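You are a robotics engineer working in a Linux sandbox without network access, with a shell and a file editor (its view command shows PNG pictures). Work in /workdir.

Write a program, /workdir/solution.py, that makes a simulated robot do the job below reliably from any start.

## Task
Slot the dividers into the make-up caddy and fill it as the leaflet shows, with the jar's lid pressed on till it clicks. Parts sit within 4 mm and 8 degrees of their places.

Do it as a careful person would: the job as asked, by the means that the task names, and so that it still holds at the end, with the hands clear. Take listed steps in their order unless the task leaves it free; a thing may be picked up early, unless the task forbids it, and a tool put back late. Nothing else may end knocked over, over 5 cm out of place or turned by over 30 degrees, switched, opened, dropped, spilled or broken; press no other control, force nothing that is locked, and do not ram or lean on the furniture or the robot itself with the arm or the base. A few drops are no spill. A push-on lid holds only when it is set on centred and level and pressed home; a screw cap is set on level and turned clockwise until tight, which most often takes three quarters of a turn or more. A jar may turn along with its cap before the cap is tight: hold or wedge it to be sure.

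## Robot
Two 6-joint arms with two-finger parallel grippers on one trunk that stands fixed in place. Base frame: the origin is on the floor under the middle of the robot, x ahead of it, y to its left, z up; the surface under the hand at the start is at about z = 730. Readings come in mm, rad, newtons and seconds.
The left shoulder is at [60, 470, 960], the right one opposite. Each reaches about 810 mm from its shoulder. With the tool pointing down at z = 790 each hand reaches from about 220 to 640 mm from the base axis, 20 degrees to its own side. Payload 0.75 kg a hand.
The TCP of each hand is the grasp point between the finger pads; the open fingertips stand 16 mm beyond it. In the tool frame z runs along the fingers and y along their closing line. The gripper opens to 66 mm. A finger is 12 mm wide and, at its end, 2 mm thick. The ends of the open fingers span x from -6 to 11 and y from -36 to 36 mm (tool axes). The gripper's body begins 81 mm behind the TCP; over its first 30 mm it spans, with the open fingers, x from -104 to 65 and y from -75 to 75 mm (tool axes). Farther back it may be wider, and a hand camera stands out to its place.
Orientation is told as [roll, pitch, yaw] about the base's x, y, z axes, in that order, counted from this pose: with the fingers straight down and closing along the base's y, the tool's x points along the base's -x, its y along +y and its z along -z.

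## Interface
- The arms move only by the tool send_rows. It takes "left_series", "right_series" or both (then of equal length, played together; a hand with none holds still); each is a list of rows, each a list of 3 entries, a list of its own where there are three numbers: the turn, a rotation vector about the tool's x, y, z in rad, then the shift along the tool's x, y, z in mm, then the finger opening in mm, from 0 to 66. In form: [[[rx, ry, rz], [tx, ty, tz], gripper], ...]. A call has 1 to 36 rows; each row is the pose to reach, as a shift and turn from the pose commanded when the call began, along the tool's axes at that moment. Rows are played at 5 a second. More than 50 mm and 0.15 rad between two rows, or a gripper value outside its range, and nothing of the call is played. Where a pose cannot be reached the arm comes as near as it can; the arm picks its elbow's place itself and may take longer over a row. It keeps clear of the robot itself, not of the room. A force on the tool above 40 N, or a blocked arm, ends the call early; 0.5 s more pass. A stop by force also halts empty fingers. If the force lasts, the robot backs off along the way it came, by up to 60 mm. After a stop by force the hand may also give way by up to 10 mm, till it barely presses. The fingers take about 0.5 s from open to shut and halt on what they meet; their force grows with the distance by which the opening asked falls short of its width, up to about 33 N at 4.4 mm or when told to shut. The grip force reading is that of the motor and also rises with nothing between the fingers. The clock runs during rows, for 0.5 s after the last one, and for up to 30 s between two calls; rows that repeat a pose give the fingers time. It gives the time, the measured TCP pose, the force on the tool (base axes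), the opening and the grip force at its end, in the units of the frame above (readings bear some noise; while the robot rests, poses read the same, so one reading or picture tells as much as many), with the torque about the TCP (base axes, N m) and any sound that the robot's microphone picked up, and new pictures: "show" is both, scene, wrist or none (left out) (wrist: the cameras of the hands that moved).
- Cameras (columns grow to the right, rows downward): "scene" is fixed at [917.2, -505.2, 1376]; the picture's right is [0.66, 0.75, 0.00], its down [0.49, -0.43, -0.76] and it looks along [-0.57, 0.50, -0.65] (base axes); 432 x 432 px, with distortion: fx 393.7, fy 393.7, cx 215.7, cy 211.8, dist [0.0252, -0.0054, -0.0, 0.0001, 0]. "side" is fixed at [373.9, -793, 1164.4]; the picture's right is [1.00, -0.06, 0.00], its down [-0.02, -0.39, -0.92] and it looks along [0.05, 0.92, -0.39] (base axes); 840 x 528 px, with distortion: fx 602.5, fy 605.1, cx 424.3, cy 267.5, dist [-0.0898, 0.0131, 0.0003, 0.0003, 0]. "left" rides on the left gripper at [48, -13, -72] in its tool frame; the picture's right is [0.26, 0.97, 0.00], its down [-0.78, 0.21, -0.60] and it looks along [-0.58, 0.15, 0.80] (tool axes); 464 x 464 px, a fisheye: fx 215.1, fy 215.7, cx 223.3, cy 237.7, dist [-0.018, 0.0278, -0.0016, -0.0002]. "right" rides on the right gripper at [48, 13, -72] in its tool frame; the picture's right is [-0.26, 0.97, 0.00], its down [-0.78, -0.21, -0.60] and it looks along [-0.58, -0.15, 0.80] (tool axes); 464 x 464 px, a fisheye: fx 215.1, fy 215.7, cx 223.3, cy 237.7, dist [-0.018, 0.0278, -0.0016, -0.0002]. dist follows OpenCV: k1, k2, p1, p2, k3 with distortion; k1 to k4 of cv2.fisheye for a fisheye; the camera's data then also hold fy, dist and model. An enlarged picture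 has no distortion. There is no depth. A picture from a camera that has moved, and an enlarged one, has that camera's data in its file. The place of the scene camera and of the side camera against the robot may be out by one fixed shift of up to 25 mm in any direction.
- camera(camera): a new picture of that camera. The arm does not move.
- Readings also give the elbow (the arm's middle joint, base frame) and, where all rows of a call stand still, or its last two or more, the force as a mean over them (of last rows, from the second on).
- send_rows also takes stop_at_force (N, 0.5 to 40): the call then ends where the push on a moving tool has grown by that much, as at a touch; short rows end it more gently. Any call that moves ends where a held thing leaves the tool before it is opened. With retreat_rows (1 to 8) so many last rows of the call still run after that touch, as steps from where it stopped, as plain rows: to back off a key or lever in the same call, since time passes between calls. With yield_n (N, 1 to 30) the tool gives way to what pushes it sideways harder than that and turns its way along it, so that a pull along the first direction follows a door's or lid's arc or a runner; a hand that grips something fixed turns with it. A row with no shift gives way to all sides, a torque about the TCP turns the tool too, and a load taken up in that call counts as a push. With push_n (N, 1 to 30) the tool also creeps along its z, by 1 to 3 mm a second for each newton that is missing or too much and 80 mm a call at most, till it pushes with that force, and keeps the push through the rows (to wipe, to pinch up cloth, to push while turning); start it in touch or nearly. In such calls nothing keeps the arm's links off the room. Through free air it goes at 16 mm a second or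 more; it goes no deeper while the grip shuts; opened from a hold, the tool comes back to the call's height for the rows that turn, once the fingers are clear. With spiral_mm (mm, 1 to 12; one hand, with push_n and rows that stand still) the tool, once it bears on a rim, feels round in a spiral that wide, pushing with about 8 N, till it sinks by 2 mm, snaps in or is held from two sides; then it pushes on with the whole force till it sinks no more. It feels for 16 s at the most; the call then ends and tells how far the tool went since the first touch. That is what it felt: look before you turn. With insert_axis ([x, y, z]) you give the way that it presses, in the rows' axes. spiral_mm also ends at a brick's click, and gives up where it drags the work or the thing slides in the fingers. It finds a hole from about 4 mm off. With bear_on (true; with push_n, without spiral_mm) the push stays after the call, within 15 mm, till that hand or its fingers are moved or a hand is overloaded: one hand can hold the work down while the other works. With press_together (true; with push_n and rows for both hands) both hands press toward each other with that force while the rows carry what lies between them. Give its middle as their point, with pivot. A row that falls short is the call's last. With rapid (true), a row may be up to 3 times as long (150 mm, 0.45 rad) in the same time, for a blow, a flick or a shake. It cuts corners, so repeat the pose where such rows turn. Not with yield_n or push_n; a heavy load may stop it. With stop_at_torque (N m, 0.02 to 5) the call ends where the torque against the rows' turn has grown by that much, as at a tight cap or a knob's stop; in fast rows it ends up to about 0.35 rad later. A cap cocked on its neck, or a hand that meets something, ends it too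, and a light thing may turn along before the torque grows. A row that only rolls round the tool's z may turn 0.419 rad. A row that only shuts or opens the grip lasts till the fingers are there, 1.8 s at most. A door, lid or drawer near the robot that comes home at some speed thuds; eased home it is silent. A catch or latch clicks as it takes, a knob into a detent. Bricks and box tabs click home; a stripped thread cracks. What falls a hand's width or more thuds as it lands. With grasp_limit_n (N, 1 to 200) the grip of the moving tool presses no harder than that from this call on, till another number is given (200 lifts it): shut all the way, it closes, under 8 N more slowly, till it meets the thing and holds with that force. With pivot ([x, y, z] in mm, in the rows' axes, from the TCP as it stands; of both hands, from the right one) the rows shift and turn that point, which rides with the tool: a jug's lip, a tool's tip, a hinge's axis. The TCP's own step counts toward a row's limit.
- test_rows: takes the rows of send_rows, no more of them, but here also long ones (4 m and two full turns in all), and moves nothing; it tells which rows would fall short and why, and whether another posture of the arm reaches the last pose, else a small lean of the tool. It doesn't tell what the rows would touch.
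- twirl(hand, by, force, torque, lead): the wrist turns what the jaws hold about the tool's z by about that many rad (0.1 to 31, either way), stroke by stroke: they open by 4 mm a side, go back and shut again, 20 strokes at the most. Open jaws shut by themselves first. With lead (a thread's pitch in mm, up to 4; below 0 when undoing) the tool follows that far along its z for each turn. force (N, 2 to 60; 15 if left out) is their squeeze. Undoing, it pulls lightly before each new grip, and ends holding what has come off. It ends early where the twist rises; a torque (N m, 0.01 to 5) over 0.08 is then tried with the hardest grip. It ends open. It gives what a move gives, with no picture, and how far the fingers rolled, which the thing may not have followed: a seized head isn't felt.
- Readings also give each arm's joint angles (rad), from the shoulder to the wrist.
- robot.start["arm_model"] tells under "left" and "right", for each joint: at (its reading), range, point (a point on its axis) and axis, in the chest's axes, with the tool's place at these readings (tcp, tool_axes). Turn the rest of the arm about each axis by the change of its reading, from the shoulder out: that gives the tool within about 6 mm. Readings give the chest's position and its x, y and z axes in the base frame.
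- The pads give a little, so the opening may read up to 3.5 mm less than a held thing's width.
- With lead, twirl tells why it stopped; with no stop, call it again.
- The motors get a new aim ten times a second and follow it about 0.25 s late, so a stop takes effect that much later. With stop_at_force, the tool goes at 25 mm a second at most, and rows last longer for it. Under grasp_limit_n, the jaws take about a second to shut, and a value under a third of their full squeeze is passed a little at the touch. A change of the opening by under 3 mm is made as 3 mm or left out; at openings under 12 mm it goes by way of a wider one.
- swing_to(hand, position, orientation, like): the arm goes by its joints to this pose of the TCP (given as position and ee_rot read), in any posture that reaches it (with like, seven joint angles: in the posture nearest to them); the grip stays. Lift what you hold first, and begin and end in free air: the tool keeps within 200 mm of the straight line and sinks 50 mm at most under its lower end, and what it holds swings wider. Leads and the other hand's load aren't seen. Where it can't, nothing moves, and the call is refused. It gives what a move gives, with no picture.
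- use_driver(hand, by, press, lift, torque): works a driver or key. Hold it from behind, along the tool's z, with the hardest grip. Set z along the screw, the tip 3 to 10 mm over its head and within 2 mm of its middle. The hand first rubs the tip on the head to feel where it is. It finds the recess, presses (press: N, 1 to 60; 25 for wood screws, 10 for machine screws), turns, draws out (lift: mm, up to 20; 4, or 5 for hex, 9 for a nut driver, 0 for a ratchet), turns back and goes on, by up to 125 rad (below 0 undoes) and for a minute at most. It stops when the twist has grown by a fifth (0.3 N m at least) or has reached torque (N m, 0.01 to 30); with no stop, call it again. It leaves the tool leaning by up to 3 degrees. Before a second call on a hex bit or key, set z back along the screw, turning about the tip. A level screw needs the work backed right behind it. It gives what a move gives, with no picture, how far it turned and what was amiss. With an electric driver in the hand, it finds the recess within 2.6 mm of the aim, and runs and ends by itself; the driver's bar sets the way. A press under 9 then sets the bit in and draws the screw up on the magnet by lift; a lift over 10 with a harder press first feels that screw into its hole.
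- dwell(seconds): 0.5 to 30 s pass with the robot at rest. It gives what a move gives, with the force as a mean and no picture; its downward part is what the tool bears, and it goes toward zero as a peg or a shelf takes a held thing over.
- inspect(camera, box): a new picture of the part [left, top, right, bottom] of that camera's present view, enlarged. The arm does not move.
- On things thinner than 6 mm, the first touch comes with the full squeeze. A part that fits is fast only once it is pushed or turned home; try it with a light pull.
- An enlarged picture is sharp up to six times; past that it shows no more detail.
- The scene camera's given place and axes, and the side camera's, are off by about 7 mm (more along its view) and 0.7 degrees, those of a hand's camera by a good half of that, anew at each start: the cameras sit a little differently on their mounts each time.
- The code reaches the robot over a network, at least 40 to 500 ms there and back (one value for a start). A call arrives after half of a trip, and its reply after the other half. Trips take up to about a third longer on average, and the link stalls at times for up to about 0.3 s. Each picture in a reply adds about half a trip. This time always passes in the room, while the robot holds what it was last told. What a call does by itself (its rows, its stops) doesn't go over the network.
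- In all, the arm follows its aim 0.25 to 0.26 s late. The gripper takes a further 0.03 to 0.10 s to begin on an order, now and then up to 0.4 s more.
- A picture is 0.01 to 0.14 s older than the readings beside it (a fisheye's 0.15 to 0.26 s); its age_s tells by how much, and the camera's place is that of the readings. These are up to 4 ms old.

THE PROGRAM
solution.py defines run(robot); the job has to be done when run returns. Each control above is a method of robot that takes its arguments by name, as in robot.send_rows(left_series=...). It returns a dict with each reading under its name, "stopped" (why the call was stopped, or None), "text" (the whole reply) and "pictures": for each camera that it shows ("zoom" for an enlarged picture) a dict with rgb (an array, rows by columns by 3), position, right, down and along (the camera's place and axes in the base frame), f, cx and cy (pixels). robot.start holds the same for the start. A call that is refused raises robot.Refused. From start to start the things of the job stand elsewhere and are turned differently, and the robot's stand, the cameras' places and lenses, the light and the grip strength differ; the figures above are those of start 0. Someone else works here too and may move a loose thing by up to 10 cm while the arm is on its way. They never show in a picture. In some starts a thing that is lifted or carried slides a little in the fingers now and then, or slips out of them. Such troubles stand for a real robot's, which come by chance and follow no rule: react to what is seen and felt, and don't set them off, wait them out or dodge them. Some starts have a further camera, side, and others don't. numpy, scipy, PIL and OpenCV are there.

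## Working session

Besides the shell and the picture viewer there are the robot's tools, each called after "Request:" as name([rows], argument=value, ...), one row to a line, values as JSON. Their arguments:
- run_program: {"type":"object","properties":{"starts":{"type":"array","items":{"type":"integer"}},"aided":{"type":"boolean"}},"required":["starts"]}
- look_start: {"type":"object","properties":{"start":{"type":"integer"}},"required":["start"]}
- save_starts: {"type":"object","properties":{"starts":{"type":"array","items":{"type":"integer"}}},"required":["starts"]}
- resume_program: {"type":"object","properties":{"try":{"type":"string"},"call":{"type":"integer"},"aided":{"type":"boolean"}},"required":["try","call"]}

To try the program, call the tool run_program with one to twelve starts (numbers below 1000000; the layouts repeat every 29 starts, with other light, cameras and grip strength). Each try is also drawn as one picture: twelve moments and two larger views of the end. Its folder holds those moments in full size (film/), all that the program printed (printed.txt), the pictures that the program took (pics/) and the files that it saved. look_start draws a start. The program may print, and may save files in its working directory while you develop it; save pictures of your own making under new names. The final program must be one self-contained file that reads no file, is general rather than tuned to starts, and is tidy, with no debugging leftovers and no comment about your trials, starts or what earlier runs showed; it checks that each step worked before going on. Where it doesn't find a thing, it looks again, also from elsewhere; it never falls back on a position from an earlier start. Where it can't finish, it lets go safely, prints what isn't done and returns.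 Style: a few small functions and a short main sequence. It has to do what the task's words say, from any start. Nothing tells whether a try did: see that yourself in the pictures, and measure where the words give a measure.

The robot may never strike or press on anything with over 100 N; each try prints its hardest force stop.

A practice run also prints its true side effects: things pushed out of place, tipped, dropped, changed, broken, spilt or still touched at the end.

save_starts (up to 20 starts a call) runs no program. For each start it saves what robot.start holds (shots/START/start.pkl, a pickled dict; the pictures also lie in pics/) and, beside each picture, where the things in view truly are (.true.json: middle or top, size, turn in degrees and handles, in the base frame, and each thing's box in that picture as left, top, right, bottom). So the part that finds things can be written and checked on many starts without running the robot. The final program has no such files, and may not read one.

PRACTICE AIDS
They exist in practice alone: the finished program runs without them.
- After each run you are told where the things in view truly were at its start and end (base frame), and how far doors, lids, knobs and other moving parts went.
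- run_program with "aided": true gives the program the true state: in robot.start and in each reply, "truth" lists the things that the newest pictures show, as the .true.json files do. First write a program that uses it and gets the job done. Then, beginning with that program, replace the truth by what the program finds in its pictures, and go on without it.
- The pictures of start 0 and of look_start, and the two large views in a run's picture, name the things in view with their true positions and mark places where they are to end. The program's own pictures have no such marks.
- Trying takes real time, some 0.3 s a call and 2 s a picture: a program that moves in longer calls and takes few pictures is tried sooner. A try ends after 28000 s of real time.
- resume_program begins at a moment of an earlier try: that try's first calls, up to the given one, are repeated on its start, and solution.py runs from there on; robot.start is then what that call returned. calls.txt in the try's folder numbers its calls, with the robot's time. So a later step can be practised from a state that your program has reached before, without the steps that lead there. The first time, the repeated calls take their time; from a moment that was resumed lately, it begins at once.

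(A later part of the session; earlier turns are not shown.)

```bash
cd /workdir; wc -l src/*; ls dev runs
```

```text
  250 src/a_geometry.py
   57 src/b_parts.py
  145 src/c_vision.py
  185 src/d_search.py
  192 src/e_arm.py
  165 src/f_plan.py
  170 src/g_bench.py
  129 src/h_skills.py
   23 src/i_main.py
 1316 total
dev:
build.sh
cal_0.pkl
exp1.py
exp2.py
exp3.py
exp4.py
exp5.py
exp_base.py
fake.py
kin.py
lab.py
lag.pkl
layouts.py
mosaic.pkl
ov.py
sheet.py
side0.npy
side0_zooms.pkl
t1.py
t10.py
t11.py
t12.py
t13.py
t14.py
t15.py
t16.py
t17.py
t18.py
t19.py
t2.py
t20.py
t21.py
t22.py
t3.py
t4.py
t5.py
t6.py
t7.py
t8.py
t9.py
truth.py
world.py
z_dev.py

runs:
003_start0
004_start0
005_start0
006_start0
006_start17
006_start8
007_start12
007_start16
007_start18
007_start19
007_start20
007_start21
007_start24
007_start27
007_start3
007_start4
007_start7
007_start9
008_start0
008_start17
008_start8
009_start1
009_start17
009_start8
010_start0
010_start8
```

```bash
cd /workdir; cat src/a_geometry.py src/b_parts.py
```

```text
"""Builds the make-up caddy in the leaflet's order, guided by the two hand cameras.

All poses are 4x4 matrices in mm. The parts' shapes are fitted to the edges in the
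pictures; this gives where the parts are and where the hands truly are.
"""
import copy
import itertools
import time
from collections import namedtuple
from functools import cache, cached_property

import cv2
import numpy as np
from numpy.linalg import norm
from scipy.linalg import block_diag
from scipy.spatial import ConvexHull
from scipy.spatial.transform import Rotation

DEG = np.pi / 180
UP = np.array([0.0, 0.0, 1.0])
DOWN = np.diag([-1.0, 1.0, -1.0, 1.0])
DICE = np.random.default_rng(0)


# ---------------------------------------------------------------- poses

def pose(rot=np.eye(3), at=(0, 0, 0)):
    """One pose, or a stack of them."""
    matrix = np.zeros(np.broadcast_shapes(np.shape(rot)[:-2], np.shape(at)[:-1]) + (4, 4))
    matrix[..., :3, :3], matrix[..., :3, 3], matrix[..., 3, 3] = rot, at, 1
    return matrix


def vector(*parts):
    return np.stack(np.broadcast_arrays(*parts), -1).astype(float)


def turn(x=0.0, y=0.0, z=0.0):
    angles = vector(x, y, z)
    return pose(Rotation.from_rotvec(angles.reshape(-1, 3)).as_matrix().reshape(angles.shape + (3,)))


def shift(x=0.0, y=0.0, z=0.0):
    return pose(at=vector(x, y, z))


def inverse(matrix):
    return np.linalg.inv(matrix)


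def apply(matrix, points):
    origin = matrix[..., None, :3, 3] if np.ndim(points) > 1 else matrix[..., :3, 3]
    return points @ np.swapaxes(matrix[..., :3, :3], -1, -2) + origin


def nudged(matrix, step):
    """The pose after a shift step[:3] and a turn step[3:] about its own origin."""
    return pose((turn(*step.T[3:]) @ matrix)[..., :3, :3], matrix[..., :3, 3] + step[..., :3])


def offset(start, end):
    """The step that nudges start into end."""
    rot = Rotation.from_matrix(end[:3, :3] @ start[:3, :3].T)
    return np.r_[end[:3, 3] - start[:3, 3], rot.as_rotvec()]


def unit(vectors):
    return vectors / (norm(vectors, axis=-1, keepdims=True) + 1e-12)


def spread(mm, degrees, frame=np.eye(4)):
    """The covariance of a pose, from its standard deviations along a frame's axes."""
    axes = np.kron(np.eye(2), frame[:3, :3])
    return axes @ np.diag(np.r_[np.ones(3) * mm, np.ones(3) * degrees * DEG] ** 2) @ axes.T


# ---------------------------------------------------------------- solids

def along_lines(lines, step):
    """Evenly spaced points on line segments, and the lines' directions there."""
    spans = lines[:, 1] - lines[:, 0]
    counts = np.round(norm(spans, axis=1) / step).astype(int)
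    which = np.repeat(np.arange(len(lines)), counts)
    share = (np.arange(len(which)) - (np.cumsum(counts) - counts)[which] + 0.5) / counts[which]
    return lines[which, 0] + share[:, None] * spans[which], unit(spans)[which]


class Block:
    """A convex solid with flat faces."""

    def __init__(self, corners, colour):
        self.corners, self.colour = np.unique(np.array(corners, float), axis=0), colour
        planes = np.unique(ConvexHull(self.corners).equations.round(6), axis=0)
        self.normals, self.levels = planes[:, :3], planes[:, 3]
        on = np.abs(self.corners @ self.normals.T + self.levels) < 0.01
        pairs = itertools.combinations(range(len(on)), 2)
        self.lines = self.corners[[[a, b] for a, b in pairs if (on[a] & on[b]).sum() > 1], :]

    def gap(self, points):
        return (self.normals @ points.T + self.levels[:, None]).max(0)

    def hit(self, eye, rays):
        """Where rays enter the solid (inf for a miss), and the surface normals there."""
        slope = self.normals @ rays.T + 1e-12
        depth = -(self.normals @ eye + self.levels)[:, None] / slope
        entries = np.where(slope < 0, depth, -np.inf)
        enter, leave = entries.max(0), np.where(slope > 0, depth, np.inf).min(0)
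        return np.where((0 < enter) & (enter < leave), enter, np.inf), self.normals[entries.argmax(0)]

    def outline(self, eye, step):
        return along_lines(self.lines, step)


class Drum:
    """An upright cylinder or cut cone."""

    def __init__(self, r0, z0, r1, z1, colour, x=0.0, y=0.0):
        self.rings, self.colour, self.axis = ((r0, z0), (r1, z1)), colour, np.array([x, y, 0.0])
        self.z0, self.z1, self.taper = z0, z1, (r1 - r0) / (z1 - z0)
        self.waist = r0 - self.taper * z0
        self.corners = np.vstack([self.ring(r, z, np.arange(4) * np.pi / 2) for r, z in self.rings])

    def ring(self, radius, z, angles):
        return self.axis + np.stack([radius * np.cos(angles), radius * np.sin(angles), z + 0 * angles], 1)

    def gap(self, points):
        x, y, z = (points - self.axis).T
        side = (np.hypot(x, y) - self.waist - self.taper * z) / np.hypot(1, self.taper)
        return np.maximum(side, np.maximum(self.z0 - z, z - self.z1))

    def hit(self, eye, rays):
        eye, (x, y, z) = eye - self.axis, rays.T
        wide = self.waist + self.taper * eye[2]
        a = x * x + y * y - (self.taper * z) ** 2 + 1e-12
        b = eye[0] * x + eye[1] * y - wide * self.taper * z
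        root = b * b - a * (eye[0] ** 2 + eye[1] ** 2 - wide ** 2)
        depth = (-b - np.sqrt(np.abs(root))) / a
        level = eye[2] + depth * z
        normals = unit(np.stack([eye[0] + depth * x, eye[1] + depth * y,
                                 -self.taper * (self.waist + self.taper * level)], 1))
        depth[(root < 0) | (depth < 0) | (level < self.z0) | (level > self.z1)] = np.inf
        for (radius, end), facing in zip(self.rings, (-1, 1)):
            if facing * (eye[2] - end) > 0:
                far = (end - eye[2]) / (z + 1e-12)
                on = (far > 0) & (np.hypot(eye[0] + far * x, eye[1] + far * y) < radius)
                depth[on], normals[on] = far[on], facing * UP
        return depth, normals

    def outline(self, eye, step):
        pieces = []
        for radius, z in self.rings:
            angles = np.linspace(0, 2 * np.pi, int(2 * np.pi * radius / step) + 3, endpoint=False)
            pieces.append((self.ring(radius, z, angles), self.ring(1, 0, angles + np.pi / 2) - self.axis))
        x, y, z = eye - self.axis
        grazing = (self.waist + self.taper * z) / (np.hypot(x, y) + 1e-9)
        if abs(grazing) < 1:
            angles = np.arctan2(y, x) + np.arccos(grazing) * np.array([-1, 1])
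            pieces.append(along_lines(np.stack([self.ring(r, z, angles) for r, z in self.rings], 1), step))
        return [np.vstack(part) for part in zip(*pieces)]


def box(xs, ys, zs, colour):
    return Block(list(itertools.product(xs, ys, zs)), colour)


def plate(outline, ys, colour):
    return Block([(x, y, z) for x, z in outline for y in ys], colour)


def lathe(colour, *profile):
    """Drums along a profile of (radius, height) points."""
    return [Drum(*low, *high, colour) for low, high in zip(profile, profile[1:]) if high[1] > low[1]]


class Thing:
    """A rigid body: its solids, where it is believed to be, and how sure that is."""

    def __init__(self, name, solids, at=np.eye(4)):
        self.name, self.solids, self.pose, self.cov = name, solids, at, spread(1, 1)
        corners = np.vstack([solid.corners for solid in solids])
        self.low, self.high = corners.min(0), corners.max(0)
        self.middle, self.radius = (self.low + self.high) / 2, norm(self.high - self.low) / 2

    def centre(self):
        return apply(self.pose, self.middle)

    def moved(self, at, cov=None):
        twin = copy.copy(self)
        twin.pose, twin.cov = at, cov
        return twin

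    @cached_property
    def skin(self):
        """Scattered points on the surface in random order, their normals and their colours."""
        found = []
        for eye in self.middle + 3 * self.radius * unit(DICE.normal(size=(40, 3))):
            rays = unit(DICE.uniform(self.low, self.high, (40, 3)) - eye)
            depth, colours, normals, _ = trace([self.moved(pose())], eye, rays)
            found.append(np.stack([eye + depth[:, None] * rays, normals, colours], 1)[depth < np.inf])
        return DICE.permutation(np.vstack(found)).transpose(1, 0, 2)

    @cached_property
    def feelers(self):
        """Points that stand for the thing in tests for collisions."""
        points = np.vstack([solid.corners for solid in self.solids]
                           + [solid.outline(UP, 4)[0] for solid in self.solids] + [self.skin[0]])
        return points[np.unique(points // (5 + self.radius / 9), axis=0, return_index=True)[1]]

    def corners(self):
        return apply(self.pose, np.array(list(itertools.product(*zip(self.low, self.high)))))


def clearance(points, things, limit=20.0):
    """The least gap between each set of points and any of the things, up to a limit."""
    columns = np.ascontiguousarray(points.reshape(-1, 3).T)
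    gaps = np.full(columns.shape[1], limit)
    for thing in things:
        low, high = thing.corners().min(0) - limit, thing.corners().max(0) + limit
        near = np.flatnonzero(((columns > low[:, None]) & (columns < high[:, None])).all(0))
        local = (columns.T[near] - thing.pose[:3, 3]) @ thing.pose[:3, :3]
        for solid in thing.solids if len(near) else ():
            gaps[near] = np.minimum(gaps[near], solid.gap(local))
    return gaps.reshape(points.shape[:-1]).min(-1)


def trace(things, eye, rays):
    """For each ray: the depth, colour, normal and identity of the first solid that it meets."""
    depth, which = np.full(len(rays), np.inf), np.zeros(len(rays), int)
    colours, normals = np.full(rays.shape, 90.0), np.zeros(rays.shape)
    for thing in things:
        towards = thing.centre() - eye
        clear = towards @ towards - thing.radius ** 2
        near = np.flatnonzero(rays @ towards > np.sqrt(clear)) if clear > 0 else np.arange(len(rays))
        rot = thing.pose[:3, :3]
        local_eye, local_rays = (eye - thing.pose[:3, 3]) @ rot, rays[near] @ rot
        for solid in thing.solids if len(near) else ():
            far, facing = solid.hit(local_eye, local_rays)
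            first = far < depth[near]
            hits = near[first]
            depth[hits], colours[hits], which[hits] = far[first], solid.colour, id(solid)
            normals[hits] = facing[first] @ rot.T
    return depth, colours, normals, which


def dropped(thing, poses, ground):
    """The poses, raised or lowered till the thing rests on what is under it."""
    sky = 1e5 * UP
    lines = (apply(poses, thing.feelers) - sky).reshape(-1, 3)
    free = np.minimum(trace(ground, sky, unit(lines))[0] - norm(lines, axis=1), 1000)
    return shift(z=-free.reshape(poses.shape[:-2] + (-1,)).min(-1)) @ poses


# ---------------------------------------------------------------- the kit

PURPLE, BEECH, PINE, WALNUT = (172, 149, 186), (240, 200, 150), (240, 195, 130), (160, 100, 68)
WHITE, BLACK, GREY, GOLD, RED = (255, 245, 248), (28, 24, 26), (112, 105, 100), (210, 140, 50), (220, 55, 45)
MINT, TEAL, YELLOW, PINK = (188, 215, 196), (80, 192, 198), (250, 195, 70), (235, 140, 160)
BLUE, SKY, COPPER, SILVER = (108, 168, 235), (185, 208, 245), (205, 110, 75), (235, 226, 232)
WELLS = [(14.5, 14.5), (-14.5, 14.5), (14.5, -14.5), (-14.5, -14.5)]

SHAPES = {
    "table": [box((-700, 700), (-200, 560), (-40, -10), BEECH)],
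    "trunk": [box((-200, 185), (-610, 610), (775, 833), (60, 60, 60))],
    "board": [box((-360, 360), (-160, 160), (-10, -0.2), BEECH), box((-359, 359), (-159, 159), (-0.2, 0), PURPLE)],
    "socket": [Drum(14, 0, 14, 35, (215, 150, 95), 325, 115)],
    "leaflet": [Block([(x, y + d, z) for x in (-210, 210) for y, z in ((0, 0), (140, 263)) for d in (0, 3)], WHITE)],
    "tray": [box((-112, 112), (-68, 68), (0, 6), (245, 210, 148))]
    + [box((-120, 120), (68 * s, 76 * s), (0, 32), PINE) for s in (-1, 1)]
    + [box((112 * s, 120 * s), (-68, 68), (0, 32), PINE) for s in (-1, 1)],
    "short divider": [box((-71, 71), (-2.5, 2.5), (0, 18), WALNUT)]
    + [box((3.5 * s, 71 * s), (-2.5, 2.5), (18, 36), WALNUT) for s in (-1, 1)],
    "handle divider": [box(xs, (-3, 3), (0, 18), WALNUT) for xs in ((-115, -41), (-35, 35), (41, 115))]
    + [box((-115, 115), (-3, 3), (18, 36), WALNUT),
       plate([(-60, 36), (60, 36), (46, 62), (-46, 62)], (-3, 3), WALNUT),
       plate([(-46, 82), (46, 82), (46, 90), (40, 96), (-40, 96), (-46, 90)], (-3, 3), WALNUT)]
    + [box((34 * s, 46 * s), (-3, 3), (62, 82), WALNUT) for s in (-1, 1)],
    "cotton pad jar": lathe(WHITE, (25.5, 0), (27, 1.5), (27, 24)) + lathe(SKY, (27, 24), (27, 48))
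    + lathe(WHITE, (27, 48), (27, 52), (24.9, 52), (24.9, 58)) + lathe((218, 210, 210), (21.9, 58), (21.9, 58.05)),
    "toner bottle": lathe(TEAL, (25.5, 0), (27, 1.5), (27, 88), (13, 98)) + lathe(WHITE, (13, 98), (13, 116.5), (11.5, 118)),
    "brush stand": lathe(MINT, (27, 0), (28, 1), (28, 53), (25, 56)) + lathe((40, 65, 45), (7, 56), (7, 56.05)),
    "jar lid": lathe(BLUE, (28, 0), (28, 11.5), (26.5, 13), (9, 13), (9, 25), (7, 27)),
    "blusher brush": lathe(PINK, (6, 0), (6, 78)) + lathe(COPPER, (6.2, 78), (7.4, 100))
    + lathe((130, 80, 55), (7.4, 100), (13, 118), (10.5, 130), (5, 135)),
    "cold cream jar": lathe(PINK, (25, 0), (27.2, 2), (27.2, 42)) + lathe(SILVER, (27.5, 42), (27.5, 56), (25.5, 58)),
    "cologne bottle": lathe(YELLOW, (23.5, 0), (26, 2.5), (26, 14)) + lathe(WHITE, (26, 14), (26, 40.3))
    + lathe(YELLOW, (26, 40.3), (26, 49.5), (20.5, 57.5), (8.5, 60), (8.5, 63)) + lathe(BLACK, (13, 62.5), (13, 82), (11, 84)),
    "lipstick holder": [box((-29, 29), (-29, 29), (0, 52), WHITE)]
    + [Drum(10.7, 52, 10.7, 52.05, GREY, x, y) for x, y in WELLS],
    "gold lipstick": lathe(BLACK, (10, 0), (10, 30)) + lathe(RED, (10, 30), (10, 34))
    + lathe(GOLD, (10, 34), (10, 68.5), (8.5, 70)),
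}
STABLE = [name for name in SHAPES if "divider" not in name and name != "blusher brush"]


def fingers(opening):
    """The pointed ends of both fingers, in the tool frame."""
    corners = [*itertools.product((-1.7, 8.2), (0.2, 2), [15.9]), *itertools.product((-19, 18.3), (4.8, 23.3), [-34])]
    return [Block([(x, s * (y + opening / 2), z) for x, y, z in corners], BLACK) for s in (-1, 1)]


def palm(opening, side):
    """The rest of the gripper, in the tool frame."""
    knuckle = [(-21, -33), (20, -33), (26, -42), (26, -52), (19, -70), (-21, -70), (-29, -52), (-29, -42)]
    return [plate(knuckle, (s * (opening / 2 + 5), s * (opening / 2 + 29)), BLACK) for s in (-1, 1)] + [
        box((-28, 28), (-76, 76), (-97, -70), BLACK), box((-36, 26), (-26, 26), (-215, -97), BLACK),
        plate([(-36, -105), (-36, -135), (-75, -135), (-115, -114), (-104, -92)], (-22, 22), BLACK),
        box((28, 65), (side * -26, 0), (-94, -69), BLACK)]
```

```bash
cd /workdir; cat src/c_vision.py src/d_search.py
```

```text
# ---------------------------------------------------------------- fitting shapes to pictures

TONES = np.array([[0.2, 0.35, 0.1], [0.8, -0.8, 0.0], [0.4, 0.4, -0.8]], np.float32)
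Match = namedtuple("Match", "share count cov")


def shaded(colours, normals):
    return colours * (0.62 + 0.38 * normals[..., 2:])


class View:
    """A picture, its lens, the camera's believed pose, and the things that ride in the camera's frame."""

    def __init__(self, picture, at, cov, riders=()):
        self.rgb, self.pose, self.cov, self.riders = picture["rgb"], at, cov, riders
        self.focal = np.array([picture["f"], picture.get("fy", picture["f"])])
        self.middle = np.array([picture["cx"], picture["cy"]]) - 0.5
        self.fisheye = picture.get("model") == "fisheye"
        self.angles = np.linspace(0, 1.45, 3000)
        self.radii = np.tan(self.angles)
        if self.fisheye:
            self.radii = self.angles * np.polyval([*picture["dist"][::-1], 1], self.angles ** 2)

    def project(self, points):
        local = (points - self.pose[:3, 3]) @ self.pose[:3, :3]
        off = np.hypot(local[..., 0], local[..., 1]) + 1e-9
        radius = np.interp(np.arctan2(off, local[..., 2]), self.angles, self.radii)
        return self.middle + self.focal * local[..., :2] * (radius / off)[..., None]

    def rays(self, pixels):
        flat = (pixels - self.middle) / self.focal
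        angle = np.interp(norm(flat, axis=-1, keepdims=True), self.radii, self.angles)
        return np.concatenate([unit(flat) * np.sin(angle), np.cos(angle)], -1) @ self.pose[:3, :3].T

    def shows(self, pixels, margin=4):
        size = np.array(self.rgb.shape[1::-1])
        inside = ((pixels > margin) & (pixels < size - 1 - margin)).all(-1)
        return inside & (norm(pixels - self.middle, axis=-1) < 1.12 * self.focal[0] - margin) if self.fisheye else inside

    def sample(self, image, pixels):
        return cv2.remap(image, pixels.astype(np.float32), None, cv2.INTER_LINEAR, borderMode=cv2.BORDER_REPLICATE)

    def expect(self, things, pixels):
        """The depth, shaded colour and solid that each pixel should show."""
        things = things + [rider.moved(self.pose @ rider.pose) for rider in self.riders]
        depth, colours, normals, which = trace(things, self.pose[:3, 3], self.rays(pixels.reshape(-1, 2)))
        return depth, shaded(colours, normals), which


class Edges:
    """The edges that some things should show in a view, and the picture's contrast across each."""

    def __init__(self, view, things, others, reach):
        eye, pieces = view.pose[:3, 3], []
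        for index, thing in enumerate(things):
            local_eye = apply(inverse(thing.pose), eye)
            step = max(5 * norm(local_eye - thing.middle) / view.focal[0], thing.radius / 25)
            for solid in thing.solids:
                local, tangents = solid.outline(local_eye, step)
                pieces.append((local, apply(thing.pose, local), tangents @ thing.pose[:3, :3].T,
                               np.full(len(local), index), np.full(len(local), id(solid))))
        local, points, tangents, owner, solid = (np.concatenate(part) for part in zip(*pieces))
        pixels = view.project(points)
        across = unit(view.project(points + 0.2 * tangents) - pixels)[:, ::-1] * (1, -1)
        keep = np.flatnonzero(view.shows(pixels))
        probes = pixels[keep] + np.array([0, -0.8, 0.8])[:, None, None] * across[keep]
        depth, colour, which = view.expect(things + others, probes)
        colour, which = colour.reshape(3, -1, 3), which.reshape(3, -1)
        change = (colour[2] - colour[1]) @ TONES.T
        seen = ((depth[:len(keep)] > norm(points[keep] - eye, axis=1) - 1) & (norm(change, axis=1) > 32)
                & (which[1:] == solid[keep]).any(0))
        keep = keep[seen]
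        self.view, self.local, self.owner = view, local[keep], owner[keep]
        self.pixels, self.across = pixels[keep], across[keep]
        self.grain = 0.3 * view.focal[0] / norm(points[keep] - eye, axis=1)
        self.find_peaks(unit(change[seen]), reach)

    def find_peaks(self, expected, reach):
        """Finds, across each edge, the colour steps of the expected kind."""
        steps = np.arange(-reach - 2, reach + 2.1, 0.5)
        self.places, self.strength = np.zeros((2, len(expected), len(steps) - 6))
        if not len(expected):
            return
        spots = self.pixels[:, None] + steps[:, None] * self.across[:, None]
        along, image = self.across[:, None, ::-1] * (1, -1), self.view.rgb.astype(np.float32)
        profile = sum(self.view.sample(image, spots + k * along) for k in (-1.2, 0, 1.2)) @ TONES.T / 3
        slope = (profile[:, 4:] + profile[:, 3:-1] - profile[:, 1:-3] - profile[:, :-4]) / 2
        size = norm(slope, axis=2)
        alike = np.einsum("nsc,nc->ns", unit(slope), expected)[:, 1:-1]
        before, here, after = size[:, :-2], size[:, 1:-1], size[:, 2:]
        peak = (here > before) & (here >= after) & (here > 7) & (alike > 0.1) & self.view.shows(spots[:, 3:-3], 2)
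        self.places = steps[3:-3] + 0.25 * peak * (after - before) / np.maximum(2 * here - before - after, 1e-6)
        self.strength = peak * (0.3 + 0.7 * alike) * here / (here + 25)

    def match(self, things, blur):
        """The edges' world points, how many pixels each is off its best peak, and that peak's weight."""
        poses = np.array([thing.pose for thing in things])[self.owner]
        points = np.einsum("nij,nj->ni", poses[:, :3, :3], self.local) + poses[:, :3, 3]
        misses = self.places - ((self.view.project(points) - self.pixels) * self.across).sum(1)[:, None]
        weights = self.strength * np.exp(-0.5 * (misses / np.hypot(blur, self.grain)[:, None]) ** 2)
        best = np.arange(len(points)), weights.argmax(1)
        return points, misses[best], weights[best]

    def equations(self, things, blur):
        """How each edge's miss changes with its thing's pose and with the camera's."""
        points, misses, weights = self.match(things, blur)
        moved = self.view.project(points[:, None] + 0.1 * np.eye(3)) - self.view.project(points)[:, None]
        slope = 10 * np.einsum("nkc,nc->nk", moved, self.across)
        origins = np.array([thing.pose[:3, 3] for thing in things])[self.owner]
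        by_thing = np.hstack([slope, np.cross(points - origins, slope)])
        by_camera = -np.hstack([slope, np.cross(points - self.view.pose[:3, 3], slope)])
        return by_thing, by_camera, misses, weights


def fit(views, things, others, blurs=(6, 2.5, 1.2)):
    """Moves cameras and things, within their covariances, till the edges agree with the pictures.

    Returns for each of them the share of its edges that were found, their number, and its new covariance.
    """
    bodies = things + views
    believed, size = [body.pose for body in bodies], 6 * len(bodies)
    prior = np.zeros((size, size))
    for i, body in enumerate(bodies):
        prior[6 * i:6 * i + 6, 6 * i:6 * i + 6] = inverse(body.cov)
    for blur in blurs:
        all_edges = [Edges(view, things, others, np.ceil(2.5 * blur)) for view in views]
        for shrink in (1, 0.85, 0.7, 0.6):
            info = prior.copy()
            pull = prior @ np.concatenate([offset(body.pose, at) for body, at in zip(bodies, believed)])
            for i, edges in enumerate(all_edges):
                by_thing, by_camera, misses, weights = edges.equations(things, blur * shrink)
                rows = np.zeros((len(misses), len(bodies), 6))
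                rows[np.arange(len(misses)), edges.owner], rows[:, len(things) + i] = by_thing, by_camera
                rows, weights = rows.reshape(-1, size), weights / np.hypot(blur * shrink, edges.grain) ** 2
                info += rows.T @ (rows * weights[:, None])
                pull += rows.T @ (weights * misses)
            for body, step in zip(bodies, np.linalg.solve(info, pull).reshape(-1, 6)):
                body.pose = nudged(body.pose, step)
    found = np.concatenate([edges.match(things, 0.9)[2] > 0.12 for edges in all_edges])
    owners = np.vstack([vector(edges.owner, len(things) + i) for i, edges in enumerate(all_edges)])
    own, cov = [found[(owners == i).any(1)] for i in range(len(bodies))], inverse(info)
    return {body: Match(own[i].sum() / (len(own[i]) + 1), len(own[i]), cov[6 * i:6 * i + 6, 6 * i:6 * i + 6])
            for i, body in enumerate(bodies)}


# ---------------------------------------------------------------- searching

BOARD_TOP = 740


def camera_pose(picture):
    axes = np.stack([picture["right"], picture["down"], picture["along"]], 1)
    return pose(Rotation.from_matrix(axes).as_matrix(), picture["position"])


def find_board(pictures):
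    """The rough pose of the work board: the rectangle that covers the most purple."""
    cell, half = 5, 130
    xs, ys = np.meshgrid(*[cell * np.arange(-half, half + 1)] * 2)
    floor = np.stack([xs, ys, 0 * xs], -1)
    votes = np.zeros(xs.shape, np.float32)
    centre = shift(450, 0, BOARD_TOP)
    for picture in pictures:
        view = View(picture, camera_pose(picture), None)
        pixels = view.project(apply(centre, floor))
        red, green, blue = view.sample(view.rgb, pixels).astype(float).transpose(2, 0, 1)
        purple = (red + blue > 2.16 * green) & (blue > 1.06 * green) & (red > 0.95 * green) & (green > 50)
        wood = (red > 1.15 * blue) & (green > 1.03 * blue) & (green > 90)
        votes += view.shows(pixels) * (purple - 0.7 * wood)
    options = []
    for heading in np.arange(-140, -39):
        rotation = cv2.getRotationMatrix2D((half, half), float(heading), 1)
        cover = cv2.blur(cv2.warpAffine(votes, rotation, votes.shape), (720 // cell + 1, 320 // cell + 1),
                         borderType=cv2.BORDER_CONSTANT)
        options.append((cover.max(), centre @ turn(z=heading * DEG) @ shift(*floor.reshape(-1, 3)[cover.argmax()])))
    return max(options, key=lambda option: option[0])[1]


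def tint(colours):
    """Colours in a space where shading matters little."""
    red, green, blue = np.moveaxis(np.float32(colours), -1, 0)
    total = red + green + blue + 75
    return 2 * np.stack([np.arcsinh(13 * (red + blue - 2 * green) / total), np.arcsinh(7 * (red - blue) / total),
                         np.log(total)])


def likeness(seen, expected):
    purple, warm, light = seen - tint(expected)
    return -np.log1p((purple ** 2 + warm ** 2 + (np.abs(light) - 0.4).clip(0) ** 2).clip(max=9))


class Evidence:
    """A view set against what the known things alone would show."""

    def __init__(self, view, known):
        self.view, self.columns = view, len(view.rgb) // 2
        self.pixels = vector(*np.meshgrid(*[2 * np.arange(self.columns)] * 2)).reshape(-1, 2)
        self.depth, expected, _ = view.expect(known, self.pixels)
        self.depth[~view.shows(self.pixels)] = 0
        self.seen = tint(cv2.blur(view.rgb, (3, 3))[::2, ::2].reshape(-1, 3))
        plain = (self.depth > 0) & (expected.sum(1) > 400)
        if plain.any():
            self.seen -= np.median(self.seen[:, plain] - tint(expected[plain]), 1)[:, None]
        self.usual = np.maximum(likeness(self.seen, expected), np.where(self.depth < np.inf, -9, -1))

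    def explain(self, thing):
        depth, expected, _ = self.view.expect([thing], self.pixels)
        front = (depth < self.depth + 1) & (depth < np.inf)
        self.depth[front], self.usual[front] = depth[front], likeness(self.seen[:, front], expected[front]).clip(-0.5)

    def index(self, points):
        """The pixel of each point, and whether the point would be in sight."""
        column, row = np.moveaxis((self.view.project(points) / 2 + 0.5).astype(int).clip(0, self.columns - 1), -1, 0)
        index = row * self.columns + column
        return index, self.depth[index] + 3 > norm(points - self.view.pose[:3, 3], axis=-1)


def support(evidence, thing, poses, count=120, rivals=False):
    """For each pose, how much better the thing would explain the colours. Of rivals, a larger image counts more."""
    points, normals, colours = thing.skin[:, :count]
    points, normals = apply(poses, points), apply(pose(poses[..., :3, :3]), normals)
    gain = weight = 0
    for one in evidence:
        index, visible = one.index(points)
        lines = (one.view.pose[:3, 3] - points) / 350
        shown = visible * np.einsum("...i,...i", normals, lines).clip(0) / (np.einsum("...i,...i", lines, lines) ** 1.5 + 0.1)
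        gain += (shown * (likeness(one.seen[:, index], shaded(colours, normals)) - one.usual[index])).mean(-1)
        weight += shown.mean(-1)
    return gain / (0.15 + (np.mean(weight) if rivals else weight))


def suspects(evidence, thing, ground):
    """Rough poses, upright, tilted and lying, where the views show something unexplained; the likeliest first."""
    grid = vector(*np.meshgrid(np.arange(-560, 561, 8), np.arange(-200, 451, 8), (3, thing.middle[2]))).reshape(-1, 2, 3)
    odd = seen = 0
    for one in evidence:
        index, visible = one.index(grid)
        odd, seen = odd + visible * one.usual[index].clip(-1.2), seen + visible
    places = grid[np.argsort((odd / (seen + 0.7)).min(1))[:int(450 + 5 * thing.radius)], 0]
    places[:, 2] = 1e7 - trace(ground, 1e7 * UP, unit(places - 1e7 * UP))[0].clip(max=1e7 + 10)
    found = []
    for lean, count in ((0, 3), (np.pi / 2, 5))[:1 if thing.name == "leaflet" else 2]:
        poses = turn(z=DICE.uniform(0, 2 * np.pi, (count, len(places)))) @ turn(x=lean) @ shift(*-thing.middle)
        poses = (shift(*places.T) @ shift(z=thing.high[1] if lean else thing.middle[2]) @ poses).reshape(-1, 4, 4)
        scores, middles = support(evidence, thing, poses, 24) + 0.15 * (lean == 0), apply(poses, thing.middle)
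        for _ in range(4):
            best = scores.argmax()
            found += [(scores[best] - 0.1 * (lean == 0), poses[best], 0.2)] + [(scores[best], poses[best], 0)] * (lean == 0)
            scores[norm(middles - middles[best], axis=1) < 25] = -9
    return [entry[1:] for entry in sorted(found, key=lambda entry: -entry[0])]


def improve(evidence, thing, wobble, ground):
    """Shakes a resting thing's pose till it explains the colours best."""
    poses = np.array([thing.pose @ shift(*thing.middle)] * 6)
    sizes = np.array([thing.radius / 5, thing.radius / 5, 0, wobble, wobble, 0.4])
    for scale in 0.75 ** np.arange(6):
        poses = nudged(np.repeat(poses, 12, 0), DICE.normal(0, scale, (72, 6)) * sizes)
        resting = dropped(thing, poses @ shift(*-thing.middle), ground)
        scores = support(evidence, thing, resting, 80 + int(thing.radius), True) - apply(resting, thing.middle)[:, 2] / 80
        poses = poses[np.argsort(-scores)[:6]]
    thing.pose = dropped(thing, poses[0] @ shift(*-thing.middle), ground)


def tilt(at):
    return np.arccos(np.clip(at[2, 2], -1, 1))


def upright(at):
    return pose(at=at[:3, 3]) @ turn(z=np.arctan2(at[1, 0], at[0, 0]))


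def refine(views, thing, known):
    """Fits a resting thing to its edges, and returns the share of them that was found."""
    slack, blurs = thing.radius / 8, np.geomspace(3 + thing.radius / 20, 1.2, 4)
    if tilt(thing.pose) > 0.01:
        thing.cov = spread(slack, 8)
        share = fit(views, [thing], known, blurs)[thing].share
        if tilt(thing.pose) > 6 * DEG:
            return share
    thing.pose, thing.cov = dropped(thing, upright(thing.pose), known), spread((slack, slack, 0.05), (0.05, 0.05, 8))
    return fit(views, [thing], known, blurs)[thing].share


def plausible(thing, known):
    """Whether a thing can rest like that: outside the others, and aslant only on uneven ground."""
    nearby = shift(x=[0, 25, -25, 0, 0], y=[0, 0, 0, 25, -25]) @ thing.pose
    rises = dropped(thing, nearby, known)[:, 2, 3] - thing.pose[2, 3]
    propped = np.ptp(rises) > 3 or abs(np.sin(2 * tilt(thing.pose))) < 0.2
    return propped and tilt(thing.pose) < 2 and rises[0] > -7 and clearance(apply(thing.pose, thing.feelers), known) > -6


def find(evidence, thing, known):
    """The pose where a thing's colours and edges are seen best, and how good that is."""
    best, merit = None, 0
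    for at, wobble in suspects(evidence, thing, known)[:7]:
        twin = thing.moved(at)
        nearest = sorted(evidence, key=lambda one: norm(one.view.pose[:3, 3] - at[:3, 3])
                         - 500 * one.index(twin.centre())[1])[:4 + int(thing.radius / 35)]
        improve(nearest, twin, wobble, known)
        share = refine([one.view for one in nearest], twin, known)
        colours = support(evidence, twin, twin.pose)
        if share + 0.15 * colours > merit and colours > -0.1 and plausible(twin, known):
            best, merit = twin.pose, share + 0.15 * colours
            if share > (0.85 if tilt(best) else 0.72):
                break
    return best, merit


def search(views, things, known):
    """Looks for things anywhere on the table, and settles the clear cases first. Returns those that it found."""
    evidence, found = [Evidence(view, known) for view in views], []
    for need, thing in itertools.product((0.85, 0.7), things):
        at, merit = (None, 0) if thing in found else find(evidence, thing, known + found)
        if merit > need or merit > 0.76 and tilt(at) == 0:
            thing.pose = at
            found.append(thing)
            for one in evidence:
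                one.explain(thing)
    return found


def shown(views, thing, known):
    """Whether the views agree that a thing is where it is believed to be."""
    twin = thing.moved(thing.pose)
    twin.cov = spread(0.5, 0.5)
    match = fit(views, [twin], known, (1.5,))[twin]
    return match.share > 0.5 or match.count < 15
```

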